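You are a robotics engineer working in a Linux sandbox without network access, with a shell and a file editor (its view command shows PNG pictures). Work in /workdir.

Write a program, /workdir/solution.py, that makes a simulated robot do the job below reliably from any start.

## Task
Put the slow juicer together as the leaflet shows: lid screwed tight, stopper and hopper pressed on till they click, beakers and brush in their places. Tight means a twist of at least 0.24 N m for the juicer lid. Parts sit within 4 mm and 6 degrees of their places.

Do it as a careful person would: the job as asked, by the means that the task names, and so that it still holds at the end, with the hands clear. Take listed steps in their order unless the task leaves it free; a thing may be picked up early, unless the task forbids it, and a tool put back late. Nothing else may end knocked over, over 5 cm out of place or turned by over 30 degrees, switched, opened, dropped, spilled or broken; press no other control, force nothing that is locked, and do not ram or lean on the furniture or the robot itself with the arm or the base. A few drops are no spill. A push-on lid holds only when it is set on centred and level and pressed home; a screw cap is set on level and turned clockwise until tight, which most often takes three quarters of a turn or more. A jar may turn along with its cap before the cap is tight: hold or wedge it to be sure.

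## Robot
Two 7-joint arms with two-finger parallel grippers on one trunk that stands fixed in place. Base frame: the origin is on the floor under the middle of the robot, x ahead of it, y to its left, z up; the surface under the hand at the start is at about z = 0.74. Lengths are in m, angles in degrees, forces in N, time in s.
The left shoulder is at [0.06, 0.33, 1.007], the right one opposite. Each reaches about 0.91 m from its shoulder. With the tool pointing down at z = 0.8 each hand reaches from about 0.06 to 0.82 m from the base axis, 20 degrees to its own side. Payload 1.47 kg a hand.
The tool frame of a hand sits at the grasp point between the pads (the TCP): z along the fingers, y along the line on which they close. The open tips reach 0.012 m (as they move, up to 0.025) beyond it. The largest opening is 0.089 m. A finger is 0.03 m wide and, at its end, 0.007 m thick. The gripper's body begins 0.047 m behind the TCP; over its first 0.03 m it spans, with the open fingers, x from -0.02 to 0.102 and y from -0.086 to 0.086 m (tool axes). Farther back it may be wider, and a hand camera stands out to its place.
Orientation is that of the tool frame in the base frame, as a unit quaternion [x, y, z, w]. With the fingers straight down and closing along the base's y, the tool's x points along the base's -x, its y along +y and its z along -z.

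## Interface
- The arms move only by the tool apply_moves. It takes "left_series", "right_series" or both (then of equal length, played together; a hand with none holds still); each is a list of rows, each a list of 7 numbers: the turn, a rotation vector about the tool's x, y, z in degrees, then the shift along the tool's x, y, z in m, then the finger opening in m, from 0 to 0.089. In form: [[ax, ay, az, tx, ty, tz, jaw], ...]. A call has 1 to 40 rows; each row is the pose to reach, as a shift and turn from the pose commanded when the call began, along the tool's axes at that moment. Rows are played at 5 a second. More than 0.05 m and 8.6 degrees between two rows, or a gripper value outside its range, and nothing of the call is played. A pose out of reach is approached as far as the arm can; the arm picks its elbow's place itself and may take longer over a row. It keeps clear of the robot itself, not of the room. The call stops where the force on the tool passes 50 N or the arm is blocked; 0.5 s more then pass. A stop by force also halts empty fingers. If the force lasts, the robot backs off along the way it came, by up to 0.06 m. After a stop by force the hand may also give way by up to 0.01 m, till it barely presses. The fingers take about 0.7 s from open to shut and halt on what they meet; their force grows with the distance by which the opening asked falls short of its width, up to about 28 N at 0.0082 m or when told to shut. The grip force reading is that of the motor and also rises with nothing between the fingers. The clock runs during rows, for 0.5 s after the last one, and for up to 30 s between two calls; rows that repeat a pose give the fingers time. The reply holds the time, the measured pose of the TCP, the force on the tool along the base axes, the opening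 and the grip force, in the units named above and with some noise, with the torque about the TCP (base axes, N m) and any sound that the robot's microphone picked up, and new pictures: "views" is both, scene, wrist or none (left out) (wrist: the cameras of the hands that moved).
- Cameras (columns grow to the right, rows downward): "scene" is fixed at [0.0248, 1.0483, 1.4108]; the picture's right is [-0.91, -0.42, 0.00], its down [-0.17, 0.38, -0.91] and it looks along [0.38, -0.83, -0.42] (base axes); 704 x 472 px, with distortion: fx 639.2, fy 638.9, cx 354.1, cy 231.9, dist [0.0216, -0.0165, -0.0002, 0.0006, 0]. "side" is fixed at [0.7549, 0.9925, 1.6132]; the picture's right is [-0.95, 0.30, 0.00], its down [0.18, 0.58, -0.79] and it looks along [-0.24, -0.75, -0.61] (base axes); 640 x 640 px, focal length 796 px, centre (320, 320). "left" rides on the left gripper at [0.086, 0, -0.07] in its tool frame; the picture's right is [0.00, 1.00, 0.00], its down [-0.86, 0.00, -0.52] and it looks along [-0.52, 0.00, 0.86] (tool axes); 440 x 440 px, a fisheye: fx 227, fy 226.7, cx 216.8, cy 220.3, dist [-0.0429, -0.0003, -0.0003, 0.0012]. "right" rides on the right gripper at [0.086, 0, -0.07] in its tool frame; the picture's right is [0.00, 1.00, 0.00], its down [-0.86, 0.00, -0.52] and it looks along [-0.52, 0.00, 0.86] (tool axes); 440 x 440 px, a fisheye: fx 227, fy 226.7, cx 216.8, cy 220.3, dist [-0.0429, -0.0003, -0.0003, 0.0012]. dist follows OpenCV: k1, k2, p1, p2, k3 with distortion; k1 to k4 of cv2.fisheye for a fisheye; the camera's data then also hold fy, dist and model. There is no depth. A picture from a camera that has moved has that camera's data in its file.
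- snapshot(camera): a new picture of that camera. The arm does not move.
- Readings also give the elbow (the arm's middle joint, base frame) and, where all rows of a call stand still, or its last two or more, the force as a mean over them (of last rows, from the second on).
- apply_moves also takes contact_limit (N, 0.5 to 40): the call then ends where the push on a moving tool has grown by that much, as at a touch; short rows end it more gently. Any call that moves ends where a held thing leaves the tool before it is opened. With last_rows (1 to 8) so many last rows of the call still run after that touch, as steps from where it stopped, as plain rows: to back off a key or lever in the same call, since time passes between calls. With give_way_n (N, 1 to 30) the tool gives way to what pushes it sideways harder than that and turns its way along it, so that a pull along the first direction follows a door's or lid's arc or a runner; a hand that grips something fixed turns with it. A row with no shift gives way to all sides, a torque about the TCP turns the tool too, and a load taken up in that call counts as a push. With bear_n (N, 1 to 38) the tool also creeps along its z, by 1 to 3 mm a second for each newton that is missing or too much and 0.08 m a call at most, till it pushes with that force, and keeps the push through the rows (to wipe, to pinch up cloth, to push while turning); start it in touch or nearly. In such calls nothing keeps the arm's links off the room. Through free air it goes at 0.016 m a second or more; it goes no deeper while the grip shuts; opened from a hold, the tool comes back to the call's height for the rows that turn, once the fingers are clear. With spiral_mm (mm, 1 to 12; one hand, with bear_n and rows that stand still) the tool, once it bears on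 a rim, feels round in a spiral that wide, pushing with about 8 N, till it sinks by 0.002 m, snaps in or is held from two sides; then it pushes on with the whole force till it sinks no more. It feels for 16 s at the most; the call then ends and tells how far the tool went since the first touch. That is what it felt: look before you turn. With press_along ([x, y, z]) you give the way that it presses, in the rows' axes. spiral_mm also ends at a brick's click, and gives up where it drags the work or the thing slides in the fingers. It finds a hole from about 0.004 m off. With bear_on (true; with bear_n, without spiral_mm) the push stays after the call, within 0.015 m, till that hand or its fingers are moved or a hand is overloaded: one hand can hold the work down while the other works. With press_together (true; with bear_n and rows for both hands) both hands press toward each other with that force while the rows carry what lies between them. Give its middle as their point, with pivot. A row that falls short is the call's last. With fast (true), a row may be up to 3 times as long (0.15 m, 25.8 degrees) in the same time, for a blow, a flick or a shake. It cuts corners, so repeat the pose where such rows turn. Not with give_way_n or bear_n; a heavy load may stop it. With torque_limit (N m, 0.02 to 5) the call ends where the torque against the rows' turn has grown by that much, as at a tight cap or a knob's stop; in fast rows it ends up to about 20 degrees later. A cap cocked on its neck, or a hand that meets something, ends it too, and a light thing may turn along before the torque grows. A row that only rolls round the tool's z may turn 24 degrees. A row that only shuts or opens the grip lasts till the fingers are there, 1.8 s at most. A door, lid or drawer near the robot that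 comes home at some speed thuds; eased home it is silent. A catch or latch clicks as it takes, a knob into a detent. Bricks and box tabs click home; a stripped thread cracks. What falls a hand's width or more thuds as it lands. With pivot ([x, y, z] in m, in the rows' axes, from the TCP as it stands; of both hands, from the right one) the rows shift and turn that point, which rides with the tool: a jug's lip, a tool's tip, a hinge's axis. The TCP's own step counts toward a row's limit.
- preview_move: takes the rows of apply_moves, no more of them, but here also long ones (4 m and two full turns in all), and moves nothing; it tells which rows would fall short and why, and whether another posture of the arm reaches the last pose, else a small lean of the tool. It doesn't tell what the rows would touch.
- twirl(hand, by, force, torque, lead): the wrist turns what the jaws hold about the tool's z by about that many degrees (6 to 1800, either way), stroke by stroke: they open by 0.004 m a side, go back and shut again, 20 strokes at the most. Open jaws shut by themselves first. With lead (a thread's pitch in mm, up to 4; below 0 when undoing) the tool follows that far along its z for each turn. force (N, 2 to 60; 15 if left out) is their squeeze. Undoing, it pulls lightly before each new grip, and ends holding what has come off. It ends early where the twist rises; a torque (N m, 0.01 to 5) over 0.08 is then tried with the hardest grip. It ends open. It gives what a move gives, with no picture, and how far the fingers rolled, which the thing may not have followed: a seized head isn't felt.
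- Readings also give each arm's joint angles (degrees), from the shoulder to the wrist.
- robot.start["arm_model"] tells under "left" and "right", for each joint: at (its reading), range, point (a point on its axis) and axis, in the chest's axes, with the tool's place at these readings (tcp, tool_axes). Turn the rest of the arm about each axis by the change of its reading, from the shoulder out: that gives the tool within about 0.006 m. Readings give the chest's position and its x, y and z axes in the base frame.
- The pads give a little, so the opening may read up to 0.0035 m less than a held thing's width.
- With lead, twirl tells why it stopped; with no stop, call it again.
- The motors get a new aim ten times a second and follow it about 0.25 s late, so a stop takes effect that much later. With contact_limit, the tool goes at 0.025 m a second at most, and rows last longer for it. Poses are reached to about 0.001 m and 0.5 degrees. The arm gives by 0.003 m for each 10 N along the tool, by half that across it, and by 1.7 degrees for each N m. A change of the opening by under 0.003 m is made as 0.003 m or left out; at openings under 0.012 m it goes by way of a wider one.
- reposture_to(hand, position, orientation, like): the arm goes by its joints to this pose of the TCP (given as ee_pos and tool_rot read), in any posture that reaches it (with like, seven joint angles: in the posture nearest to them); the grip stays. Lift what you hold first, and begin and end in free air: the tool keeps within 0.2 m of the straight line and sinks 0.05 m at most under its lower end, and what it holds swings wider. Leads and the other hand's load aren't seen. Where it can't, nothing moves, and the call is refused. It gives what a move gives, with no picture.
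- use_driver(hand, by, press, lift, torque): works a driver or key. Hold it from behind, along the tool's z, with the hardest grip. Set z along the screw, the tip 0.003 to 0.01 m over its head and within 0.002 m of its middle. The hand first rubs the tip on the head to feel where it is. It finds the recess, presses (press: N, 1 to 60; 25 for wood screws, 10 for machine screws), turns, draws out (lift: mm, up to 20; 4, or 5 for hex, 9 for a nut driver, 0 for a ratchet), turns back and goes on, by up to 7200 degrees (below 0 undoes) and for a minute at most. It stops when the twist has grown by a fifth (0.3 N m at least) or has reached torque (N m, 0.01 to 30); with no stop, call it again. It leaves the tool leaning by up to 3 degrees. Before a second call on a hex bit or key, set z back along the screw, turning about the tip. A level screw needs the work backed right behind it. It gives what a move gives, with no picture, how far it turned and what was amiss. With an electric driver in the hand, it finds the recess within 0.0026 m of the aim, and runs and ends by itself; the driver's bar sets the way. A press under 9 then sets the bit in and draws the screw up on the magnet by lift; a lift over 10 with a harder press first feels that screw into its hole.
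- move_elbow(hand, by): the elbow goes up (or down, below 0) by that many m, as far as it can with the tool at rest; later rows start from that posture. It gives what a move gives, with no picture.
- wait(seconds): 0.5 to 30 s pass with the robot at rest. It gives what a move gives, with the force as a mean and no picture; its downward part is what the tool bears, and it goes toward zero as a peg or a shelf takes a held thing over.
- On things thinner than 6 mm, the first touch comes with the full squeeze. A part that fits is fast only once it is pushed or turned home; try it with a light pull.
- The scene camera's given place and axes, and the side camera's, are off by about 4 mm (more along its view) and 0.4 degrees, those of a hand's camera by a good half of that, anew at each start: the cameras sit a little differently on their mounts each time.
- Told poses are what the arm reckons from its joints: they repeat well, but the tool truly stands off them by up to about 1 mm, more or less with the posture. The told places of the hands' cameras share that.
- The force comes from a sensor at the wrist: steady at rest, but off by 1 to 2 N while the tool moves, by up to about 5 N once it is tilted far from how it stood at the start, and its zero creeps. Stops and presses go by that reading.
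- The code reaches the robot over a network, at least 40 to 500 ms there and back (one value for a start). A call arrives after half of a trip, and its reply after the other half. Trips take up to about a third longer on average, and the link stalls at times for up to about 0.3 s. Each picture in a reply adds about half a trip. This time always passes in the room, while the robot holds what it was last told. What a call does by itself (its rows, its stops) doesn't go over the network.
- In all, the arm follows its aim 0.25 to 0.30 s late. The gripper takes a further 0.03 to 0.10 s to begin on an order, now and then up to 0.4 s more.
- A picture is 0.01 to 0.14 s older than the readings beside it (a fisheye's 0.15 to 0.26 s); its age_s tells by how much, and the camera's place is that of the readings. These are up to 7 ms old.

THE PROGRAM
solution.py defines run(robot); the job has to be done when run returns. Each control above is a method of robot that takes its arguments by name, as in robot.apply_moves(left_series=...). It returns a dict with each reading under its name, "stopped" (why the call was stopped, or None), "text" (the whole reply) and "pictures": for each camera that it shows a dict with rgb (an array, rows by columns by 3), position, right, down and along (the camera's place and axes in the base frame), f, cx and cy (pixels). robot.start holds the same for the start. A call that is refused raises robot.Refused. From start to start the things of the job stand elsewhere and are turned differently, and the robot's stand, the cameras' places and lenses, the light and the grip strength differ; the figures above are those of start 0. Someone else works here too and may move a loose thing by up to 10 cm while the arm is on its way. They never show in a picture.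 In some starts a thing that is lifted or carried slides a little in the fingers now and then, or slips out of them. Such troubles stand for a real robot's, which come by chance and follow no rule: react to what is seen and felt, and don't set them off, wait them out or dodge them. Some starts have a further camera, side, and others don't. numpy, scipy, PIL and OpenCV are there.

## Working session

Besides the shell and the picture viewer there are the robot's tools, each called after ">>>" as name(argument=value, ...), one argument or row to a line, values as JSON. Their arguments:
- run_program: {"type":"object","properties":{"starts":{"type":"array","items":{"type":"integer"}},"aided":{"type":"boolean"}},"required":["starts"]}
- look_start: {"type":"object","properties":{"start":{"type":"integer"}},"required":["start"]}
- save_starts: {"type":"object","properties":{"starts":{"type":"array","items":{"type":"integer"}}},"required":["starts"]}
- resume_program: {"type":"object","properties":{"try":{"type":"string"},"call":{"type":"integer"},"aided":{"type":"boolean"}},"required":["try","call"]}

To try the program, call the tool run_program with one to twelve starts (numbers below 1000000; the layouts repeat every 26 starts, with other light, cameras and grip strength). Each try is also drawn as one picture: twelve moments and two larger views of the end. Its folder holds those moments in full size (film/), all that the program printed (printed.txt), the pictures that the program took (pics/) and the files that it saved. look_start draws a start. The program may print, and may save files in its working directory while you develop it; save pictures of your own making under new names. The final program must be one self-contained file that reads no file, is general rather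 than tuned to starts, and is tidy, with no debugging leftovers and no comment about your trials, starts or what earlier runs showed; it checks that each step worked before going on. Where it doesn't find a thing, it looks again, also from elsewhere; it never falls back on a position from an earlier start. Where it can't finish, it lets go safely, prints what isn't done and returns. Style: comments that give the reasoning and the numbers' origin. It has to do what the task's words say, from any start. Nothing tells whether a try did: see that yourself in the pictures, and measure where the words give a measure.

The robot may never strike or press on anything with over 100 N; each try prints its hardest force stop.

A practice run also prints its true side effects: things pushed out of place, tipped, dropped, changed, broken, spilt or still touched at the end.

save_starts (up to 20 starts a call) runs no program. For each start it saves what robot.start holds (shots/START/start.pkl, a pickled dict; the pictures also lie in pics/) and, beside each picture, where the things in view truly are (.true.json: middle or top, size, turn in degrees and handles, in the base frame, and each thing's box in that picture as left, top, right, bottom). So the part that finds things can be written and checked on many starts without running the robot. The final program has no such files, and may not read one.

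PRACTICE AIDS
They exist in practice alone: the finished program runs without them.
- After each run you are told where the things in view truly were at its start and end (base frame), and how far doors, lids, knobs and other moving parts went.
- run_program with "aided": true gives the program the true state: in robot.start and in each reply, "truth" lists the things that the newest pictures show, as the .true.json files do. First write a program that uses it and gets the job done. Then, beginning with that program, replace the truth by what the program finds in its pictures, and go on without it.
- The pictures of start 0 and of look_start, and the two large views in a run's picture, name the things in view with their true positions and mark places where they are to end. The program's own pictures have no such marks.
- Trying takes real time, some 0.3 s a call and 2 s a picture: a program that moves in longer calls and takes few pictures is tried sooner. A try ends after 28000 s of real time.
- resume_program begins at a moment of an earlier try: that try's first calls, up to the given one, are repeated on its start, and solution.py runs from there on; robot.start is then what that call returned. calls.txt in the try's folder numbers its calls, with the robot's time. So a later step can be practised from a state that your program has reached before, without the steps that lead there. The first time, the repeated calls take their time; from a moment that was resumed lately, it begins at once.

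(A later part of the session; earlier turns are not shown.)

```bash
cd /workdir; cat src/70_job*
```

```text
# ---------------------------------------------------------------------------
# The job
# ---------------------------------------------------------------------------

TRIES = 9                                 # for each part
TOUCH = 4                                 # N; the force reading wanders by 2 N on the move
FEEL = 2 * MM                             # a row this short ends gently at a touch
LID_TORQUE = 0.38                         # N m: the 0.24 asked for, and half as much again
LID_PITCH = 4                             # mm a turn: the lid sinks 2 mm in its half turn


class Job:
    def __init__(self, robot):
        self.robot, self.world = robot, World()
        self.arms = [Arm(robot, side, self.world) for side in ("left", "right")]
        self.arms[0].other, self.arms[1].other = self.arms[::-1]
        self.planner = Planner(self.world, self.arms)
        self.scout = Scout(self.world, self.arms, self.planner)
        self.fasteners = {STOPPER: self.press_stopper, LID: self.screw_lid, HOPPER: self.press_hopper}
        self.misses = 0                   # tries at putting a part with the present grip

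    # -- taking and letting go

    def enter(self, arm, tool):
        """Bring the open fingers round a part, feeling for anything in their way."""
        if not arm.move(tool @ shift(z=-BACK), tool, contact_limit=TOUCH + 2):
            arm.move(arm.aim @ shift(z=-BACK))
            raise Setback("the fingers met something")

    def leave(self, arm, jaw):
        if arm.held:
            self.world.at[arm.held], arm.held = arm.T @ arm.hold, None
        arm.set_jaw(jaw)
        arm.move(arm.aim @ shift(z=-BACK), step=0.012)

    def lift(self, part, option):
        world, grip = self.world, option.grip
        arm, k = self.planner.begin([option], grip.open)
        view = arm.look()
        self.scout.confirm(view, part, 6)
        if not self.scout.review([view], but=part):
            raise Setback("something has been moved")
        back = world.at[part] @ grip.tools[k] @ shift(z=-BACK)
        if apart(back, arm.aim)[0] > 0.03:
            arm.move(back, contact_limit=TOUCH + 2)
            self.scout.confirm(arm.look(), part, 4)
        self.enter(arm, world.at[part] @ grip.tools[k])
        arm.set_jaw(0)
        if not max(grip.width - 7 * MM, grip.width / 2) < arm.width < grip.width + 7 * MM:
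            self.leave(arm, grip.open)
            raise Setback(f"the fingers missed the {part.name}")
        T = world.at.pop(part)
        arm.held, arm.grip, arm.hold, self.misses = part, grip, inverse(arm.T) @ T, 0
        arm.move(shift(z=rise_from(part, T)) @ arm.aim, step=7 * MM)
        return arm

    def take(self, part):
        """Take a part so that it can go on its seat, setting it down for new grips if need be."""
        for _ in range(0 if self.world.buried(part) else 3):
            option, place = self.planner.first_move(part)
            if option is None:
                break
            arm = self.lift(part, option)
            if place is None:
                return arm
            self.set_aside(arm, [place])
        self.world.lose(part, self.world.at[part])
        raise Setback(f"no hand can get at the {part.name}")

    def hover(self, arm, target, spin_cost, height):
        """Carry the held part to a height over a target. Gives the spin chosen, or None."""
        planner, tools = self.planner, target @ SPINS @ inverse(arm.hold)
        paths, cost = planner.grip_visits(arm.held, arm.grip, target, shift(z=2 * MM) @ tools)
        paths[:, -1] = shift(z=height) @ tools
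        paths, cost = paths[:, ::-1], cost + spin_cost
        if not (options := planner.options(paths, cost, [arm])):
            return None
        arm.other.rest()
        k, way = planner.carriage(arm, paths, cost, [option.index for option in options])
        if way is None:
            _, k = planner.begin(options, 0)
        elif not arm.move(*way):
            arm.move(shift(z=LOW) @ arm.aim)
            raise Setback(f"the {arm.held.name} met something on its way")
        return SPINS[k]

    def set_aside(self, arm, places=()):
        part = arm.held
        for place in (*places, *self.world.places_aside(part)):
            spin = self.hover(arm, shift(z=SET_DOWN) @ place, aside_costs(part, place), LOW - SET_DOWN)
            if spin is not None:
                self.scout.see_held(arm, arm.look())
                tool = place @ spin @ inverse(arm.hold)
                arm.move(shift(z=0.02) @ tool, shift(z=-0.01) @ tool, step=FEEL, contact_limit=TOUCH)
                self.leave(arm, arm.grip.open)
                self.world.at[part] = place @ spin
                return
        raise Setback(f"no way to set the {part.name} down")

    def put(self, arm):
        world, part = self.world, arm.held

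        def tool():
            return shift(z=part.proud + part.drop) @ world.seat(part) @ spin @ inverse(arm.hold)

        def stuck():
            return arm.T[2, 3] - tool()[2, 3] > 3.5 * MM

        self.misses += 1
        free = part.free - part.drop
        for _ in range(3):
            spin = self.hover(arm, shift(z=part.proud + part.drop) @ world.seat(part), spin_costs(part), free)
            if spin is None:
                raise Setback(f"the {part.name} sits askew in the fingers")
            # Part and host are measured in one picture, so the camera's own error drops out.
            before, view = tool(), arm.look()
            self.scout.see_held(arm, view)
            self.scout.confirm(view, part.host, 2)
            if np.less(apart(before, tool()), (4 * MM, 4)).all():
                break
        arm.clicked = False
        arm.move(shift(z=free - 8 * MM) @ tool())
        if arm.move(shift(z=part.meets - part.drop + 6 * MM) @ tool(), contact_limit=TOUCH):
            arm.move(shift(z=0 if part.drop else -5 * MM) @ tool(), step=FEEL, contact_limit=TOUCH)
        if stuck():
            self.scout.see_held(arm, arm.look())
        if stuck():
            arm.bear_down(4)
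        if stuck():
            arm.bear_down(6, spiral_mm=4)
        if stuck():
            arm.move(shift(z=free + tool()[2, 3] - arm.T[2, 3]) @ arm.aim, step=0.008)
            raise Setback(f"the {part.name} does not go down")
        if arm.clicked:
            world.fastened |= {part} & {STOPPER, HOPPER}
        self.leave(arm, arm.grip.open)
        self.scout.check_place([arm.look()], part, self.scout.resting_place(part) @ spin)

    # -- fastening

    def touch(self, arm, tool):
        arm.move(shift(z=0.012) @ tool, contact_limit=TOUCH)
        if arm.move(shift(z=-8 * MM) @ tool, step=FEEL, contact_limit=TOUCH - 1):
            self.leave(arm, arm.jaw)
            raise Setback("the fingertips found nothing to press on")

    def press_home(self, arm, tool):
        """Press harder and harder until it clicks; push fits take up to about 35 N."""
        arm.clicked = False
        self.touch(arm, tool)
        for newtons in (12, 20, 29, 38):
            if not arm.clicked:
                arm.bear_down(newtons)
        self.leave(arm, arm.jaw)
        if not arm.clicked:
            raise Setback("no click was heard")

    def press_stopper(self):
        """The spout overhangs the base, so the other hand holds the bowl's far side down."""
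        planner = self.planner
        presses, press_cost = planner.touch_visits(STOPPER, ON_STOPPER)
        holds, hold_cost = planner.touch_visits(BOWL, ON_BOWL)
        hold_cost -= ON_BOWL.tools[:, 0, 3] / 0.02              # the longer the lever, the better
        pairs = []
        for press in planner.options(presses, press_cost, self.arms):
            pairs += [(press, hold) for hold in planner.options(holds, hold_cost, [press.arm.other], press.q)[:1]]
            if len(pairs) == 8:
                break
        if not pairs:
            raise Setback("there is no room for both hands")
        press, hold = min(pairs, key=lambda pair: pair[0].cost + pair[1].cost)
        planner.begin([hold], 0)
        press.arm.set_jaw(0)
        press.arm.travel(press.q)
        self.touch(hold.arm, holds[hold.index, 2])
        try:
            # 38 N at 22 mm outside the bowl's foot is matched by 15 N even at its side.
            hold.arm.bear_down(15, bear_on=True)
            self.press_home(press.arm, presses[press.index, 2])
        finally:
            self.leave(hold.arm, 0)
        return press.arm

    def press_hopper(self):
        paths, cost = self.planner.touch_visits(HOPPER, ON_HOPPER)
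        arm, k = self.planner.begin(self.planner.options(paths, cost, self.arms), ON_HOPPER.jaw)
        self.scout.confirm(arm.look(), HOPPER, 2)
        self.press_home(arm, self.world.at[HOPPER] @ ON_HOPPER.tools[k])
        return arm

    def twirl_lid(self, *angles, **thread):
        """Turn the lid by its chute; the lug in the base's fork holds the bowl. Gives the replies."""
        grip, replies = LID.grips[0], []
        tools = grip.tools[grip.rank == 0]                      # those along the lid's axis
        paths = visits(self.world.at[LID] @ tools, grip.open)
        options = self.planner.options(paths, np.zeros(len(paths)), self.arms)
        arm, k = self.planner.begin(options, grip.open)
        self.scout.confirm(arm.look(), LID, 2)
        self.enter(arm, self.world.at[LID] @ tools[k])
        for angle in angles:
            arm.call("twirl", None, hand=arm.side, by=angle, **thread)
            replies.append(arm.text)
        arm.jaw = arm.width
        self.leave(arm, grip.open)
        return arm, replies

    def screw_lid(self):
        """A second turn tries the twist once more with a fresh grip, after any play has gone."""
        arm, (first, second) = self.twirl_lid(720, 45, torque=LID_TORQUE, lead=LID_PITCH)
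        self.world.fastened.add(LID)
        # The thread takes half a turn; a lid that binds within a quarter is cocked.
        if "rose to the torque" not in second or float(re.search(r"rolled: (\S+)", first)[1]) < 90:
            self.world.fitted.discard(LID)
            raise Setback("the lid did not screw down tight")
        return arm

    def turn_brush(self, grip, tools, angle):
        """Turn the standing brush by an angle with one of these tool poses, if a hand can."""
        T, arc = self.world.at[BRUSH], np.array([turn("z", angle * k / 4) for k in range(1, 5)])
        turned = T @ arc @ tools[:, None]
        paths = np.hstack([visits(T @ tools, grip.open)[:, :3], turned, turned[:, -1:] @ shift(z=-BACK)])
        cost = self.planner.hand_cost(BRUSH, paths, grip.open, grip.open)
        if options := self.planner.options(paths, cost, self.arms):
            arm, k = self.planner.begin(options, grip.open)
            self.enter(arm, paths[k, 2])
            arm.set_jaw(0)
            arm.move(*paths[k, 3:-1], contact_limit=2 * TOUCH)
            T = T @ turn("z", yaw_of(inverse(T) @ arm.T @ inverse(tools[k])))
            self.leave(arm, grip.open)
            self.scout.check_place([arm.look()], BRUSH, T)
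        return bool(options)

    def face_brush(self):
        """The socket takes the brush any way round; the leaflet has its bristles to the back.

        It is gentlest to turn it by its head, with the pads on the flat sides.
        """
        grips = (BRUSH_HEAD, BRUSH_HEAD.tools[::6]), (BRUSH.grips[0], BRUSH.grips[0].tools)
        for _ in range(7):
            wrong = yaw_of(inverse(self.world.seat(BRUSH)) @ self.world.at[BRUSH])
            if abs(wrong) < 3 or not any(self.turn_brush(*grip, np.clip(-wrong, -most, most))
                                         for most, grip in product((105, 40), grips)):
                break

    # -- the whole

    def assemble(self, part):
        """One try at bringing a part home, from whatever state things are in."""
        world = self.world
        for lost in (BASE, *STEPS):
            if lost in world.lost and (lost not in world.missing or lost in (BASE, part)):
                self.scout.hunt(lost)
        holder = next((arm for arm in self.arms if arm.held), None)
        if holder and (holder.held is not part or self.misses >= 2):
            holder = self.set_aside(holder)
        if part not in world.fitted:
            if part is LID and part in world.fastened:
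                self.twirl_lid(-360, lead=-LID_PITCH)
            world.fastened.discard(part)
            self.put(holder or self.take(part))
        if part in self.fasteners and part not in world.fastened:
            arm = self.fasteners[part]()
            world.fastened.add(part)
            self.scout.check_place([arm.look()], part, shift(z=-part.proud) @ world.at[part])

    def finish(self):
        """Set the brush straight, and look the whole juicer over from three sides."""
        self.face_brush()
        views = []
        for _ in range(3):
            views = self.scout.look_at(self.world.at[BOWL][:3, 3], views)
        self.scout.inspect(views)

    def undone(self):
        return [part for part in STEPS if part not in self.world.fitted
                or part in self.fasteners and part not in self.world.fastened]

    def attempt(self, action, *arguments):
        """Tells whether the action went through."""
        try:
            action(*arguments)
        except (Setback, self.robot.Refused) as setback:
            print(f"Setback: {setback}")
            return False
        return True

    def work(self):
        """Always the first step that is not done, until all are or one has used up its tries."""
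        tries = Counter()
        while tries[part := next(iter(self.undone()), None)] < TRIES:
            self.planner.whim = max(0, tries[part] - 1)
            tries[part] += 1
            if part:
                self.attempt(self.assemble, part)
            elif self.attempt(self.finish):
                break

    def run(self):
        if any(self.attempt(self.scout.survey) for _ in range(3)):
            self.work()
        for arm in self.arms:
            if arm.held:
                self.attempt(self.set_aside, arm)
            self.attempt(arm.rest)
        undone = ", ".join(part.name for part in self.undone())
        print(f"Not done: {undone}" if undone else "The juicer is put together.")


def run(robot):
    Job(robot).run()
```

```bash
cd /workdir; cat src/68_scout* src/50_world*
```

```text
# ---------------------------------------------------------------------------
# Keeping what is known of the room true to the pictures
# ---------------------------------------------------------------------------

CELLS = np.array(list(product(np.arange(0.21, 1.0, CELL), np.arange(-0.63, 0.64, CELL),
                              [TABLE + CELL / 2])))
# Large and plain parts come first, as those found tell what they hide of the others.
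FINDING_ORDER = (BASE, BOWL, WIPER, PULP, STRAINER, LID, HOPPER, AUGER, JUICE, PUSHER, SIEVE,
                 BRUSH, STOPPER)


def in_place(part, T, seat, slack):
    """Within the task's 4 mm and 6 degrees, times the slack."""
    off = inverse(seat) @ T
    return (norm(middle_of(part, T) - middle_of(part, seat)) < 4 * MM * slack
            and tilt_of(off) < 6 * slack and (part is not BOWL or abs(yaw_of(off)) < 6 * slack))


class Scout:
    def __init__(self, world, arms, planner):
        self.world, self.arms, self.planner = world, arms, planner

    def scene(self, without):
        """The (solid, pose) of all that can hide something."""
        return self.world.things(without) + [(arm.held.solid, arm.T @ arm.hold)
                                             for arm in self.arms if arm.held not in (None, without)]

    # -- taking pictures

    def look_from(self, tools, cost, arms):
        clear = self.world.hand_gap(tools, hand_balls(OPEN)) > 0.02
        options = self.planner.options(tools[:, None], np.where(clear, cost, np.inf),
                                       [arm for arm in arms if not arm.held])
        return [self.planner.begin(options, OPEN)[0].look()] if options else []

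    def tour(self, arm):
        """Four views of the arm's half of the table, its camera to a different side in each."""
        side, views, heights = -arm.inward, [], np.array([0.29, 0.37])
        for x, y, yaw in ((0.42, 0.16, 90), (0.44, 0.2, 180), (0.62, 0.2, 270), (0.64, 0.2, 45)):
            tools = [shift(x, side * y, TABLE + up) @ turn("z", side * yaw) @ POINT_DOWN for up in heights]
            views += self.look_from(np.array(tools), 30 * heights, [arm])
        return views

    def look_at(self, point, views):
        """The views, and one more of a point from a side that they have not seen it from."""
        tools = np.array([shift(*point[:2], max(point[2], TABLE + 0.05) + up) @ spin
                          @ shift(x=-out) @ POINT_DOWN
                          for spin in SPINS[::2] for up in (0.1, 0.2, 0.3) for out in (0.04, 0.15)])
        eyes = carry(tools, CAMERA_AT)[:, 0]
        cost = 8 * norm(eyes - point)
        for view in views:
            cost += 3 * np.maximum(0, unit(eyes - point) @ unit(view.eye - point)) ** 8
        for solid, T in self.world.things():
            local = carry(inverse(T), np.vstack([point, eyes]))
            cost += [3 * solid.hides(local[:1], eye)[0] for eye in local[1:]]
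        return views + self.look_from(tools, cost, self.arms)

    # -- the first look round

    def find_room(self, views):
        """The wall, from the line where the table meets it, and the leaflet, from its outline."""
        line = np.linspace((0.25, 0, TABLE), (0.8, 0, TABLE), 60)
        ys = np.arange(-0.8, -0.4, 0.002)
        support = sum(view.support(line, np.tile([1.0, 0, 0], (len(line), 1)), small(twist(y=ys / MM)))
                      for view in views)
        self.world.wall = ys[np.flatnonzero(support > 0.6 * support.max())[-1]]
        poses = small(twist(steps(100, 5), steps(250, 5))) @ standing(0.8, 0) @ LEAFLET_LEAN
        T = poses[np.argmax(edge_score(views, LEAFLET, poses[len(poses) // 2], poses))]
        self.world.leaflet = fit(views, LEAFLET, T, [], pose(T[:3, 3]), twist(5, 5, about_z=2))[0]

    def cells(self):
        """Those before the wall and not behind the leaflet."""
        _, y, z = carry(inverse(self.world.leaflet), CELLS).T
        return CELLS[(CELLS[:, 1] > self.world.wall - CELL / 2) & ((z > -CELL / 2) | (abs(y) > 0.17))]

    def find_parts(self, tours):
        world, views = self.world, sum(tours.values(), [])
        for arm, tour in tours.items():
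            arm.mount = np.median([rough_mount(view) for view in tour], 0)
            for view in tour:
                view.remount(arm.mount)
        self.find_room(views)
        fresh = views
        for part in FINDING_ORDER:
            if seen := Search(part, views, fresh, world.things()).on_table(self.cells(), part.rests[:1]):
                fresh = [view.without([(part.solid, seen.T)], world.things()) for view in fresh]
                world.at[part] = seen.T
            else:
                world.lost[part] = standing(0.5, 0)
        for arm, tour in tours.items():
            arm.mount = calibrate(tour, arm.mount, world.things())
        for part, T in world.at.items():
            world.at[part] = sight_resting(views, part, T, self.scene(part), 2).T
        world.fitted = {BASE} & set(world.at)

    def survey(self):
        self.world.wall = self.arms[1].chain.shoulder[1] - 0.16      # until it is seen, keep close in
        self.find_parts({arm: self.tour(arm) for arm in self.arms})

    # -- parts that are where they were

    def measure(self, views, part, reach):
        """Measure a part anew, to within some mm. One that is not there counts as lost."""
        T = self.world.at[part]
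        seen = sight_resting(views, part, T, self.scene(part), reach)
        if seen.sure:
            self.world.move(part, seen.T)
        else:
            self.world.lose(part, T)
        return seen.sure

    def confirm(self, view, part, reach):
        if not self.measure([view], part, reach):
            raise Setback(f"the {part.name} is not where it was")

    def showing(self, views, part, share):
        """The views that show so much of a part from close by."""
        P = carry(self.world.at[part], part.solid.points)
        return [view for view in views
                if norm(P - view.eye).min() < 0.35 and view.shows(P, self.scene(part)).mean() > share]

    def review(self, views, but=None):
        """Measure all that stands on the table and shows well. Tells whether it was all there."""
        loose = [part for part in self.world.at if part is BASE or part not in self.world.fitted]
        return all([self.measure(good, part, 2) for part in loose
                    if part is not but and (good := self.showing(views, part, 0.75))])

    def see_held(self, arm, view):
        """Measure how the part sits in the fingers. It can slide and swing between the pads."""
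        part, loose, pivot = arm.held, arm.grip.by_wall, arm.T @ arm.grip.pivot
        spins = 1 if loose or part.period or tilt_of(arm.hold) < 170 else 0

        def swung(angle):
            T = pivot @ turn("y", angle) @ inverse(pivot) @ arm.T @ arm.hold
            return sight_either([view], part, T, self.scene(part), pivot,
                                twist(0.8, 0.8, 0.5, 1.5 if loose else 0.7, 1, 2 * spins),
                                twist(2.5, 1, 6, 5 if loose else 1.5, 7, (4 if loose else 2) * spins))

        if not (seen := swung(0)).sure:
            seen = max(map(swung, (-54, -36, -18, 18, 36, 54)), key=lambda seen: seen.score)
            seen.sure &= seen.score > 0.5             # the best of six has to be plainer
        if seen.sure:
            arm.hold = inverse(arm.T) @ seen.T

    # -- parts in their places

    def sight_seated(self, views, part, T):
        spins = 1 if part.period else 0
        return sight_either(views, part, T, self.scene(part), pose(middle_of(part, T)),
                            twist(1.2, 1.2, 0.7, 1, 1, 3 * spins), twist(4, 4, 9, 7, 7, 8 * spins))

    def is_seated(self, part, T):
        """The margin is cut by what the cameras may miss, but a click is proof in itself."""
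        world = self.world
        slack = 2 if part in world.fastened - {LID} else 0.9
        return part.host in world.fitted and in_place(part, T, self.resting_place(part), slack)

    def resting_place(self, part):
        return shift(z=0 if part in self.world.fastened else part.proud) @ self.world.seat(part)

    def settle(self, part, T):
        """Note where a part has been seen, and whether that is its place."""
        world = self.world
        if part is BASE:
            world.fitted.add(part)
        elif self.is_seated(part, T):
            T = shift(*middle_of(part, T)[:2], self.resting_place(part)[2, 3]) @ turn("z", yaw_of(T))
            world.fitted.add(part)
        else:
            world.fitted.discard(part)
            for guest in world.guests(part):
                world.lose(guest, world.at[guest])
        world.move(part, T)

    def check_place(self, views, part, T):
        """See whether a part that should be at T is in its place; in doubt, from more sides."""
        seen = self.sight_seated(views, part, T)
        for _ in range(2):
            if not (seen.sure and self.is_seated(part, seen.T)):
                views = self.look_at(carry(T, part.solid.height * UP)[0], views)
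                seen = self.sight_seated(views, part, T)
        if seen.sure:
            self.settle(part, seen.T)
        else:
            self.world.lose(part, T)
        if part not in self.world.fitted:
            raise Setback(f"the {part.name} is not in its place")

    def inspect(self, views):
        """Check all fitted parts that two of the views show."""
        for part in STEPS:
            if part in self.world.fitted and len(good := self.showing(views, part, 0.42)) > 1:
                self.check_place(good, part, self.world.at[part])

    # -- lost parts

    def seek(self, views, part, point, radius):
        """A sighting of a part near a point: in its place, on the table, or anyhow on the rest."""
        world, others = self.world, self.scene(part)
        search = Search(part, views, [view.without(others, others) for view in views], others)
        cells = self.cells()[norm((self.cells() - point)[:, :2]) < radius]
        seen = None
        if part.host in world.fitted:
            seen = search.likeliest([world.seat(part)], twist(2, 2, 2, 2, 2, 5))
        seen = seen or search.on_table(cells, part.rests)
        if not seen and part is not BASE:
            cells = np.vstack([cells + level * CELL * UP for level in range(6)])
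            seen = search.anyhow(cells[world.gaps(cells, part.solid.size + CELL / 2) < 0])
        return seen

    def hunt(self, part):
        """Look for a lost part in ever wider circles. In falling it may have moved others."""
        point, views = middle_of(part, self.world.lost[part]), []
        for radius, looks in ((0.2, 3), (0.35, 2), (2.0, 0)):
            for _ in range(looks):
                views = self.look_at(point, views)
            if not looks:
                views = [view for arm in self.arms for view in self.tour(arm)]
            self.review(views)
            if views and (seen := self.seek(views, part, point, radius)):
                self.settle(part, seen.T)
                return self.inspect(views)
        self.world.missing.add(part)
        raise Setback(f"the {part.name} is nowhere to be seen")


# ---------------------------------------------------------------------------
# What is known of the room
# ---------------------------------------------------------------------------

AMPLE = 0.03                              # more clearance than this is worth nothing more
LEAFLET = Solid(Block((0, 306), (-205, 205), (-8, 0)))            # x runs up the sheet
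LEAFLET_LEAN = turn("y", -60)
DOOR_POST = Solid(Block((80, 200), (-50, 15), (0, 900)))          # stands proud of the wall


class World:
    def __init__(self):
        self.at = {}                      # the pose of each part that is neither held nor lost
        self.lost = {}                    # where a lost part was last known to be
        self.missing = set()              # lost parts that have been looked for in vain
        self.fitted = set()               # the base, and the parts that are in their places on it
        self.fastened = set()             # those that have clicked home or been screwed tight
        self.wall = None                  # y of the wall on the right
        self.leaflet = None

    def things(self, without=None):
        return [(part.solid, T) for part, T in self.at.items() if part is not without]

    def seat(self, part):
        return self.at[part.host] @ part.place

    def guests(self, part):
        return [guest for guest in self.fitted if guest.host is part]

    def move(self, part, T):
        """A part is seen at T; what sits on it has come along."""
        before = self.lost.pop(part) if part in self.lost else self.at[part]
        for guest in self.guests(part):
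            self.move(guest, T @ inverse(before) @ self.at[guest])
        self.at[part] = T
        self.missing.discard(part)

    def lose(self, part, T):
        self.at.pop(part, None)
        self.fitted.discard(part)
        self.lost[part] = T

    def buried(self, part):
        """Whether another part lies in the way of lifting this one."""
        rises = np.linspace(0.01, 0.04 + part.free, 8)[:, None, None] * UP
        swept = carry(self.at[part], part.body.points) + rises
        return any((solid.distance(carry(inverse(T), swept)) < -3 * MM).any()
                   for other, T in self.at.items()
                   if other is not part and (solid := other.solid).lowest(T) > swept[0, :, 2].min())

    def gaps(self, middles, radii, without=None):
        """Clearance of each ball. What is known less well counts as that much thicker."""
        radii = np.broadcast_to(radii, middles.shape[:-1])
        gaps = np.minimum(middles[..., 2] - TABLE, middles[..., 1] - self.wall - 6 * MM) - radii
        things = [(part.solid, T, 0 if part in self.fitted else 3 * MM)
                  for part, T in self.at.items() if part is not without]
        things += [(part.solid, T, 0.06) for part, T in self.lost.items() if part not in self.missing]
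        things.append((DOOR_POST, standing(0, self.wall), 6 * MM))
        if self.leaflet is not None:
            things.append((LEAFLET, self.leaflet, 6 * MM))
        for solid, T, doubt in things:
            away = middles - carry(T, solid.middle)[0]
            near = np.einsum("...i,...i", away, away) < (solid.size + radii + doubt + AMPLE) ** 2
            if near.any():
                distance = solid.distance(carry(inverse(T), middles[near]))
                gaps[near] = np.minimum(gaps[near], distance - radii[near] - doubt)
        return np.minimum(gaps, AMPLE)

    def hand_gap(self, tools, balls, without=None):
        return self.gaps(carry(tools, balls[:, :3]), balls[:, 3], without).min(-1)

    def places_aside(self, part):
        """Poses on a clear patch of the table before each arm in which a part can be left."""
        taken = np.vstack([carry(T, solid.points) for solid, T in self.things(part)])[:, :2]
        room = KDTree(taken).query(TABLE_SPOTS[:, :2])[0].clip(None, part.solid.size + 0.07)
        spots = [TABLE_SPOTS[np.argmax(room - 2 * norm(TABLE_SPOTS[:, :2] - (0.43, y)) ** 2)]
                 for y in (0.18, -0.18)]
        return [shift(*spot[:2]) @ spin @ rest for rest in part.rests[:2] for spot in spots
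                for spin in (SPINS[::4] if is_lying(rest) else SPINS[:1])]
```

```bash
cd /workdir; cat src/30_parts* src/65_plans*
```

```text
# ---------------------------------------------------------------------------
# The juicer. Shapes (mm) and colours were measured in close pictures, places
# follow the leaflet. A part's frame is at the middle of its foot, z up; the
# base's and the bowl's x runs from JUICE to PULP.
# ---------------------------------------------------------------------------

AROUND = np.arange(0, 360, 15)            # sides from which a part may be taken
SPINS = np.array([turn("z", side) for side in AROUND])


class Grip:
    """Where the pads take a part (mm), and all the tool poses that do so.

    The pads close along y on the point (0, out, height), with their tips `bite` beyond it.
    A part too wide for the jaws is taken by its wall, which may lean. The tool may pitch
    about the closing line, as this leaves the pads flat on the part; the first pitch is best.
    Height and bite may be given for each pitch.
    """

    def __init__(self, width, height, bite, pitches=(0, 15, 30, 45), out=0, lean=0, spare=20):
        self.width, self.open = width * MM, min(OPEN, (width + spare) * MM)
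        self.pivot = shift(z=tip_depth(self.width) - 10 * MM)        # what a part swings about
        self.by_wall = out > 0
        styles = [(rank, shift(0, out * MM, z * MM) @ turn("x", -lean) @ turn("z", flip)
                   @ turn("y", sign * pitch) @ POINT_DOWN @ shift(z=deep * MM - tip_depth(self.width)))
                  for rank, (pitch, z, deep) in enumerate(np.broadcast(pitches, height, bite))
                  for sign in ((1, -1) if pitch else (1,)) for flip in ((0, 180) if out else (0,))]
        self.rank = np.repeat([rank for rank, _ in styles], len(AROUND))
        self.tools = np.vstack([SPINS @ tool for _, tool in styles])


class Part:
    """One part of the juicer.

    colour: brightness, red over green and blue over green, as logs of the ratio to the table's.
    grips: the usual one, then one for when it has fallen over, with the pads off the table.
    host, place: what it fits on, and where in that part's frame (mm). Heights over that place
    (mm): free, where it is clear of everything; meets, where it first has to fit; proud, where
    it rests until it is fastened; drop, where the fingers run out of room and let go.
    period: the turn after which it looks the same, 0 if it is round.
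    tilts: those at which it can rest on the table, the likeliest first.
    """

    def __init__(self, name, colour, pieces, grips=(), host=None, place=(0, 0, 0),
                 free=0, meets=0, proud=0, drop=0, period=0, tilts=(0,)):
        self.name, self.colour, self.grips, self.period = name, np.array(colour), grips, period
        self.host, self.place = host, pose(np.array(place) * MM)
        self.free, self.meets, self.proud, self.drop = np.array([free, meets, proud, drop]) * MM
        self.solid = Solid(*pieces)
        self.body = Solid(*(p for p in pieces if isinstance(p, Coil)
                            or isinstance(p, Lathe) and not p.at.any()))       # less lugs and ribs
        self.rests = [self.body.resting(tilt) if tilt else standing(0, 0) for tilt in tilts]


BEAKER_RING = [(31, 9, 0), (34, 9, 0), (34, 17.6), (31, 17.6)]
BASE = Part("base", (-1.1, 0.98, 0), [
    Block((-139.6, 139.6), (-77, 77), (0, 10)),
    Lathe([(0, 9), (56.9, 10.6), (53.8, 95.6), (54.5, 104), (29.8, 104, 0), (29.8, 109.2),
           (5, 109.2, 0), (5, 149), (0, 151)]),
    Lathe(BEAKER_RING, (96, 0)), Lathe(BEAKER_RING, (-96, 0)),
    Lathe([(8.9, 10, 0), (12.7, 10.6), (12.7, 40), (8.9, 40)], (56, -60.3)),
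    Block((-17.3, 17.3), (46.5, 72), (10, 109)),
    Block((-17, -8), (57.5, 73), (109, 134)), Block((8, 17), (57.5, 73), (109, 134))],
    period=360)
BEAKER = [Lathe([(0, 0), (28.5, 0), (29, 70), (26, 70), (26, 3, 0), (0, 3)])]
BEAKER_GRIPS = [Grip(58, 52, 10), Grip(58, (40, 35, 30, 25), 10, (60, 90, 120, 135))]
JUICE = Part("juice beaker", (0, 0.01, -0.03), BEAKER, BEAKER_GRIPS,
             BASE, (-96, 0, 12), free=26, meets=6, tilts=(0, 90, 180))
PULP = Part("pulp beaker", (-0.65, -0.5, -0.5), BEAKER, BEAKER_GRIPS,
            BASE, (96, 0, 12), free=26, meets=6, tilts=(0, 90, 180))
SIEVE = Part("foam sieve", (-0.15, 0, 0.03), [
    Lathe([(0, 0), (21, 0), (24.5, 17, 0), (29.5, 17.5), (29.5, 27), (21.8, 27), (21.8, 17),
           (18, 2, 0), (0, 2)])],
    [Grip(59, 22, 6), Grip(59, (22, 6.5, 6.5), 9, (70, 120, 135))],
    JUICE, (0, 0, 52), free=38, meets=18, drop=4, tilts=(0, 64, 180))
BOWL = Part("juicing bowl", (-0.35, -0.05, 0.05), [
    Lathe([(6, 0, 0), (52, 0), (52, 12), (52, 62), (49, 62), (49, 12.5), (6, 12.5)]),
    Block((-86, -50), (-10.7, 10.7), (8, 21)), Block((50, 81.2), (-13.5, 13.5), (11, 25.6)),
    Block((-6.1, 6.1), (50, 70.7), (14.5, 27.5)),
    Lathe([(0, 21), (3.8, 21), (3.8, 31), (0, 31)], (-74.4, 0))],
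    [Grip(5, 50, (12, 12, 8, 3), out=49.5)],
    BASE, (0, 0, 105), free=66, meets=46, period=360, tilts=(0, 90))
STOPPER = Part("spout stopper", (-0.35, 0.25, 0.45), [
    Lathe([(0, 0), (8.8, 0), (8.8, 14, 0), (10.3, 17, 0), (10.3, 21), (5, 22, 0), (0, 22)])],
    [Grip(21, 18, 11), Grip(20, (7, 11, 13), (-5.5, 6, -5.5), (45, 90, 135))],
    BOWL, (-74.4, 0, 21.5), free=30, meets=10, proud=1.5, tilts=(0, 85, 180))
WIPER = Part("wiper frame", (-0.4, 0.55, -0.47), [
    Lathe([(40, 0), (46.5, 0), (46.5, 8), (40, 8)]), Lathe([(42, 47), (48, 47), (48, 61), (42, 61)]),
    *[Block((42, 46.5), (-4.5, 4.5), (8, 47), yaw) for yaw in (45, 135, 225, 315)]],
    [Grip(8, 54, 9, out=44), Grip(8, 4, 9, (135, 150), out=43)],
    BOWL, (0, 0, 12.5), free=70, meets=50, drop=6, period=90, tilts=(0, 88, 180))
STRAINER = Part("strainer cone", (-0.75, 0, 0.01), [
    Lathe([(6, 0, 0), (26.5, 0), (39, 56, 0), (40.7, 56), (40.7, 71), (37, 71), (37, 56),
           (23.5, 3), (6, 3, 0)])],
    [Grip(81, 64, 6, (0, 6, 20, 35, 60)), Grip(63, 10, 6, (90, 120, 135))],
    BASE, (0, 0, 117.5), free=80, meets=34, drop=6, tilts=(0, 76, 180))
AUGER = Part("auger", (-0.8, 0.31, -0.31), [
    Lathe([(0, 0), (18.9, 0), (18.1, 14, 0), (17.3, 54.5, 0), (15.7, 59.5, 0), (11, 65.5, 0),
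           (10.5, 84), (0, 84)]),
    Coil((16, 9.8), (27.2, 54.3), 2.25, 3.7), Coil((10.5, 11.3), (22.2, 55.8), 2.25, 2.2)],
    [Grip(22, 76, (8, 6, 3, 0)), Grip(22, 80, 8, (60, 80))],
    BASE, (0, 0, 120.5), free=87, meets=30, period=360, tilts=(0, 78))
LID = Part("juicer lid", (-0.52, -0.01, 0.04), [
    Lathe([(52, 0, 0), (56, 0), (56, 14), (54, 14, 0), (53.5, 35), (50.5, 39.5), (20.5, 40, 0),
           (20.5, 95), (17.4, 95), (17.4, 37, 0), (50, 34, 0)])],
    [Grip(42, 78, 10), Grip(42, 72, 8, (60, 75, 90, 115))],
    BOWL, (0, 0, 52.3), free=66, meets=12, proud=2, tilts=(0, 119))
HOPPER = Part("juicer hopper", (0.05, 0.02, -0.03), [
    Lathe([(21.5, 0), (25.5, 0), (25.5, 14, 0), (27, 16, 0), (45, 42), (42, 42), (24, 17),
           (17.5, 17), (17.5, 14, 0), (21.5, 14, 0)])],
    [Grip(4, 34, (8, 6, 4, 2), out=38, lean=35, spare=16), Grip(52, -2, 8, (120, 135))],
    LID, (0, 0, 80.7), free=34, meets=14, proud=1.5, tilts=(0, 65, 180))
PUSHER = Part("food pusher", (-1.1, 0, 0), [
    Lathe([(0, 0), (15.3, 0), (15.3, 46, 0), (21.3, 46), (21.3, 50), (11.6, 50, 0), (11.6, 82, 0),
           (14.1, 87, 0), (14.1, 92.8), (11, 96, 0), (0, 96)])],
    [Grip(28, 89, 12), Grip(28, 80, (0, 3, 9), (45, 60, 90))],
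    HOPPER, (0, 0, -28), free=86, meets=45, tilts=(0, 83, 100))
# The brush lies flat and has to stand, so the hand leans 45 degrees one way, then the other.
BRUSH = Part("cleaning brush", (-0.32, -0.35, 0.48), [
    Lathe([(0, 0), (6.9, 0), (7.8, 24, 0), (7.8, 61, 0), (6.6, 78, 0), (0, 78)]),
    Block((-6.6, 6.6), (-5.7, 2.4), (76, 112)), Block((-4.9, 4.9), (2.4, 13.6), (80, 110))],
    [Grip(16, 47, -7, (45, 55, 35)), Grip(16, 47, (5, 0), (90, 70))],
    BASE, (56, -60.3, 12), free=48, meets=30, period=360, tilts=(90,))
BRUSH_HEAD = Grip(20, 98, 0, (40, 25, 55), spare=16)

STEPS = (JUICE, PULP, SIEVE, BOWL, STOPPER, WIPER, STRAINER, AUGER, LID, HOPPER, PUSHER, BRUSH)

Touches = namedtuple("Touches", "tools rank jaw")


def fingertips(point, jaw, leans, spins, toe=0, sides=AROUND):
    """Tool poses that set the fingertips on a point (mm) turned round a part's axis.

    A leaning tool touches with its lower edge, which is toe mm off its middle.
    """
    choices = list(product(sides, leans, spins))
    tools = [turn("z", side) @ pose(np.array(point) * MM) @ turn("y", lean)
             @ shift(x=-toe * MM * (lean > 0)) @ turn("z", spin) @ POINT_DOWN
             @ shift(z=-tip_depth(jaw)) for side, lean, spin in choices]
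    return Touches(np.array(tools), np.array([lean / 10 for _, lean, _ in choices]), jaw)


ON_STOPPER = fingertips((0, 0, 22), 0, (0, 15, 25), (90, 270), toe=6)
ON_HOPPER = fingertips((0, 0, 42), 0.077, (0, 10), (0, 180), toe=14)       # a tip on each side
ON_BOWL = fingertips((51.5, 0, 62), 0, (20, 30, 40), (0, 180), sides=range(-90, 91, 15))


# ---------------------------------------------------------------------------
# Choosing an arm, a grip and a posture
# ---------------------------------------------------------------------------

BACK = 0.045                              # this far back along its fingers a hand is off any part
LOW = 0.035                               # how high a part is carried over the bare table
SET_DOWN = 5 * MM                         # a part put aside may drop so far, to spare the fingertips

Option = namedtuple("Option", "cost arm index q grip", defaults=[None])


def visits(tools, jaw, rise=0.0):
    """For each tool pose a hand's way: down from aloft, in along its fingers, and straight up."""
    back = tools @ shift(z=-BACK)
    return np.stack([aloft(back, hand_balls(jaw)), back, tools, shift(z=rise) @ tools], 1)


def rise_from(part, T):
    """How far a part has to go straight up from T; on the juicer, first out of what it is in."""
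    return LOW + part.free * (part.solid.lowest(T) > TABLE + 8 * MM)


def spin_costs(part):
    """What it costs to put a part on its seat turned by each of AROUND from the leaflet's way.

    The bowl's lug fits one way only. The others would fit any way; the brush can be turned later.
    """
    off = np.abs(wrap(AROUND, part.period or 1))
    return {BOWL: np.where(off, np.inf, 0), WIPER: np.where(off, 4, 0), BRUSH: off / 60}.get(part, 0 * off)


def aside_costs(part, place):
    """The same for a place on the table, where no spout or bristle may point down."""
    return np.where(part.solid.lowest(place @ SPINS) > TABLE - 1.5 * MM, 0, np.inf)


class Planner:
    def __init__(self, world, arms):
        self.world, self.arms = world, arms
        self.random = np.random.default_rng(0)
        self.whim = 0.0                   # chance added to all costs, so that tries differ

    def hand_cost(self, part, paths, jaw, last_jaw):
        """How tight these ways past a part are for the hand; infinite where it has no room."""
        palm = self.world.hand_gap(paths[:, 2], PALM_BALLS).clip(None, 0.02)
        fingers = np.where(palm > 3 * MM, AMPLE, 0)
        for k in range(paths.shape[1] - 1, 0, -1):
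            live = fingers > 0
            poses = np.linspace(paths[live, k - 1], paths[live, k], 4, axis=1)
            balls = hand_balls(last_jaw if k == paths.shape[1] - 1 else jaw)
            fingers[live] = np.minimum(fingers[live], self.world.hand_gap(poses, balls, part).min(1))
        return np.where(fingers > 0.3 * MM,
                        2 * (1 - fingers.clip(None, 0.01) / 0.01) + 2 * (1 - palm / 0.02), np.inf)

    def grip_visits(self, part, grip, T, tools):
        paths = visits(tools, grip.open, rise_from(part, T))
        return paths, self.hand_cost(part, paths, grip.open, grip.width)

    def touch_visits(self, part, touches):
        paths = visits(self.world.at[part] @ touches.tools, touches.jaw)
        return paths, self.hand_cost(part, paths, touches.jaw, touches.jaw) + touches.rank

    def reach(self, arm, paths, cost, other=None):
        q, cost = arm.reach(paths, cost, other)
        return q, cost + self.whim * self.random.random(len(cost))

    def options(self, paths, cost, arms, other=None):
        """The paths that one of these arms can follow, best first."""
        found = []
        for arm in arms:
            q, costs = self.reach(arm, paths, cost, other)
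            costs += 0.1 * norm(q - arm.q)
            found += [Option(costs[k], arm, k, q[k]) for k in np.flatnonzero(np.isfinite(costs))]
        return sorted(found, key=lambda option: option.cost)

    def access(self, part, T):
        """For each arm and grip, the postures and costs of its tool poses on a part at T."""
        found = {}
        for order, grip in enumerate(part.grips):
            paths, cost = self.grip_visits(part, grip, T, T @ grip.tools)
            for arm in self.arms:
                found[arm, grip] = self.reach(arm, paths, cost + grip.rank / 2 + 1.5 * order)
        return found

    def link(self, here, there, spin_cost):
        """The best Option with which a part can be taken in one place and let go in another."""
        found, sides = [], len(AROUND)
        for (arm, grip), (q0, cost0) in here.items():
            # A grip arrives in the same style, from any side at the cost of that spin.
            (q1, cost1), each = there[arm, grip], np.arange(len(q0))[:, None]
            onward = each // sides * sides + (each + np.arange(sides)) % sides
            swing = norm(q1[onward] - q0[:, None])          # over half a turn, rows go the wrong way
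            cost = cost0 + 0.1 * norm(q0 - arm.q) + np.min(
                cost1[onward] + spin_cost + 0.3 * swing + 4 * (swing > 2.8), 1)
            found.append(Option(cost.min(), arm, cost.argmin(), q0[cost.argmin()], grip))
        return min(found, key=lambda option: option.cost)

    def first_move(self, part):
        """How to take a part, and where to set it down for a new grip if no one grip will do."""
        world = self.world
        places = [world.at[part], *world.places_aside(part)]

        @cache
        def access(k, rise):
            return self.access(part, shift(z=rise) @ (world.seat(part) if k is None else places[k]))

        @cache
        def move(a, b):
            if b is None:
                return self.link(access(a, 0), access(b, part.proud + part.drop), spin_costs(part))
            return self.link(access(a, 0), access(b, SET_DOWN), aside_costs(part, places[b]))

        ways = [(0.0, [0])]
        for _ in range(3):
            cost, way = min([(cost + move(way[-1], None).cost, way) for cost, way in ways] + [(np.inf, [])])
            if cost < np.inf:
                return (move(0, way[1]), places[way[1]]) if way[1:] else (move(0, None), None)
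            ways = [(cost + move(way[-1], k).cost, way + [k]) for cost, way in ways
                    for k in range(1, len(places)) if move(way[-1], k).cost < np.inf]
        return None, None

    def low_ways(self, start, goal, balls):
        """Ways between two tool poses, each as low as is clear, and their costs.

        A part that slips takes least harm from a short fall on the bare table, far from its edge.
        """
        share = np.linspace(0, 1, 22)
        straight = np.array([between(start, goal, s) for s in share])
        across = np.outer(np.sin(np.pi * share), [*np.cross(UP, (goal - start)[:3, 3]), 0, 0, 0])
        ways = np.array([small(bulge * across) @ straight for bulge in (0, 0.2, -0.2, 0.45, -0.45)])
        if abs(yaw := yaw_of(goal @ inverse(start))) > 120:       # the wrist may need the long way round
            others = small(twist(about_z=-np.sign(yaw) * 360 * share)) @ ways
            others[..., 3] = ways[..., 3]
            ways = np.vstack([ways, others])
        gone = np.cumsum(norm(np.diff(ways[..., :2, 3], axis=1, prepend=ways[:, :1, :2, 3])), 1)
        ramps = 2 * np.abs(gone[:, None] - gone[..., None])
        at_start, at_goal = self.world.hand_gap(np.array([start, goal]), balls) - 3 * MM
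        need = np.minimum(at_start + 0.2 * gone, at_goal + 0.2 * (gone[:, -1:] - gone)).clip(None, 0.025)
        depth = ways[..., 2, 3] - underside(ways, balls)
        least = np.full(depth.shape, TABLE + LOW)
        least[:, [0, -1]] = underside(np.array([start, goal]), balls)
        height, tight = np.zeros(depth.shape), np.zeros(depth.shape, bool)
        for _ in range(30):
            before, height = height, np.max(least[:, None] - ramps, 2)
            ways[..., 2, 3], risen = height + depth, height > before
            if not risen.any():
                break
            tight[risen] = self.world.hand_gap(ways[risen], balls) < need[risen]
            least[tight] = height[tight] + 0.012
        risk = 0.05 + height - TABLE + 3 * np.maximum(0, 0.3 - ways[..., 0, 3])
        return ways, np.where(tight.any(1), np.inf, 30 * risk.mean(1) * gone[:, -1])

    def carriage(self, arm, paths, cost, choices):
        """The path to go on with after a carry, and the low way to its beginning, if there is one."""
        found, balls = [], arm.balls()
        turns = np.array([apart(arm.aim, path[0])[1] for path in paths])
        for k in sorted(choices, key=lambda k: cost[k] + turns[k] / 90):
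            ways, risk = self.low_ways(arm.aim, paths[k, 0], balls)
            onward = np.hstack([ways, np.tile(paths[k], (len(ways), 1, 1, 1))])
            strain = arm.follow(np.tile(arm.q, (len(ways), 1)), onward)
            j = np.argmin(risk + strain)
            if risk[j] + strain[j] < np.inf:
                found.append((cost[k] + turns[k] / 90 + risk[j] + strain[j], k, [*ways[j], paths[k, 0]]))
                if strain[j] < 1 or len(found) == 4:
                    break
        return min(found)[1:] if found else (None, None)

    def begin(self, options, jaw):
        """Travel to the beginning of the best option, with the other arm out of the way."""
        if not options:
            raise Setback("no hand can get at it")
        _, arm, index, q, _ = options[0]
        arm.other.rest()
        if jaw != arm.jaw:
            arm.rise()
            arm.set_jaw(jaw)
        arm.travel(q)
        return arm, index
```

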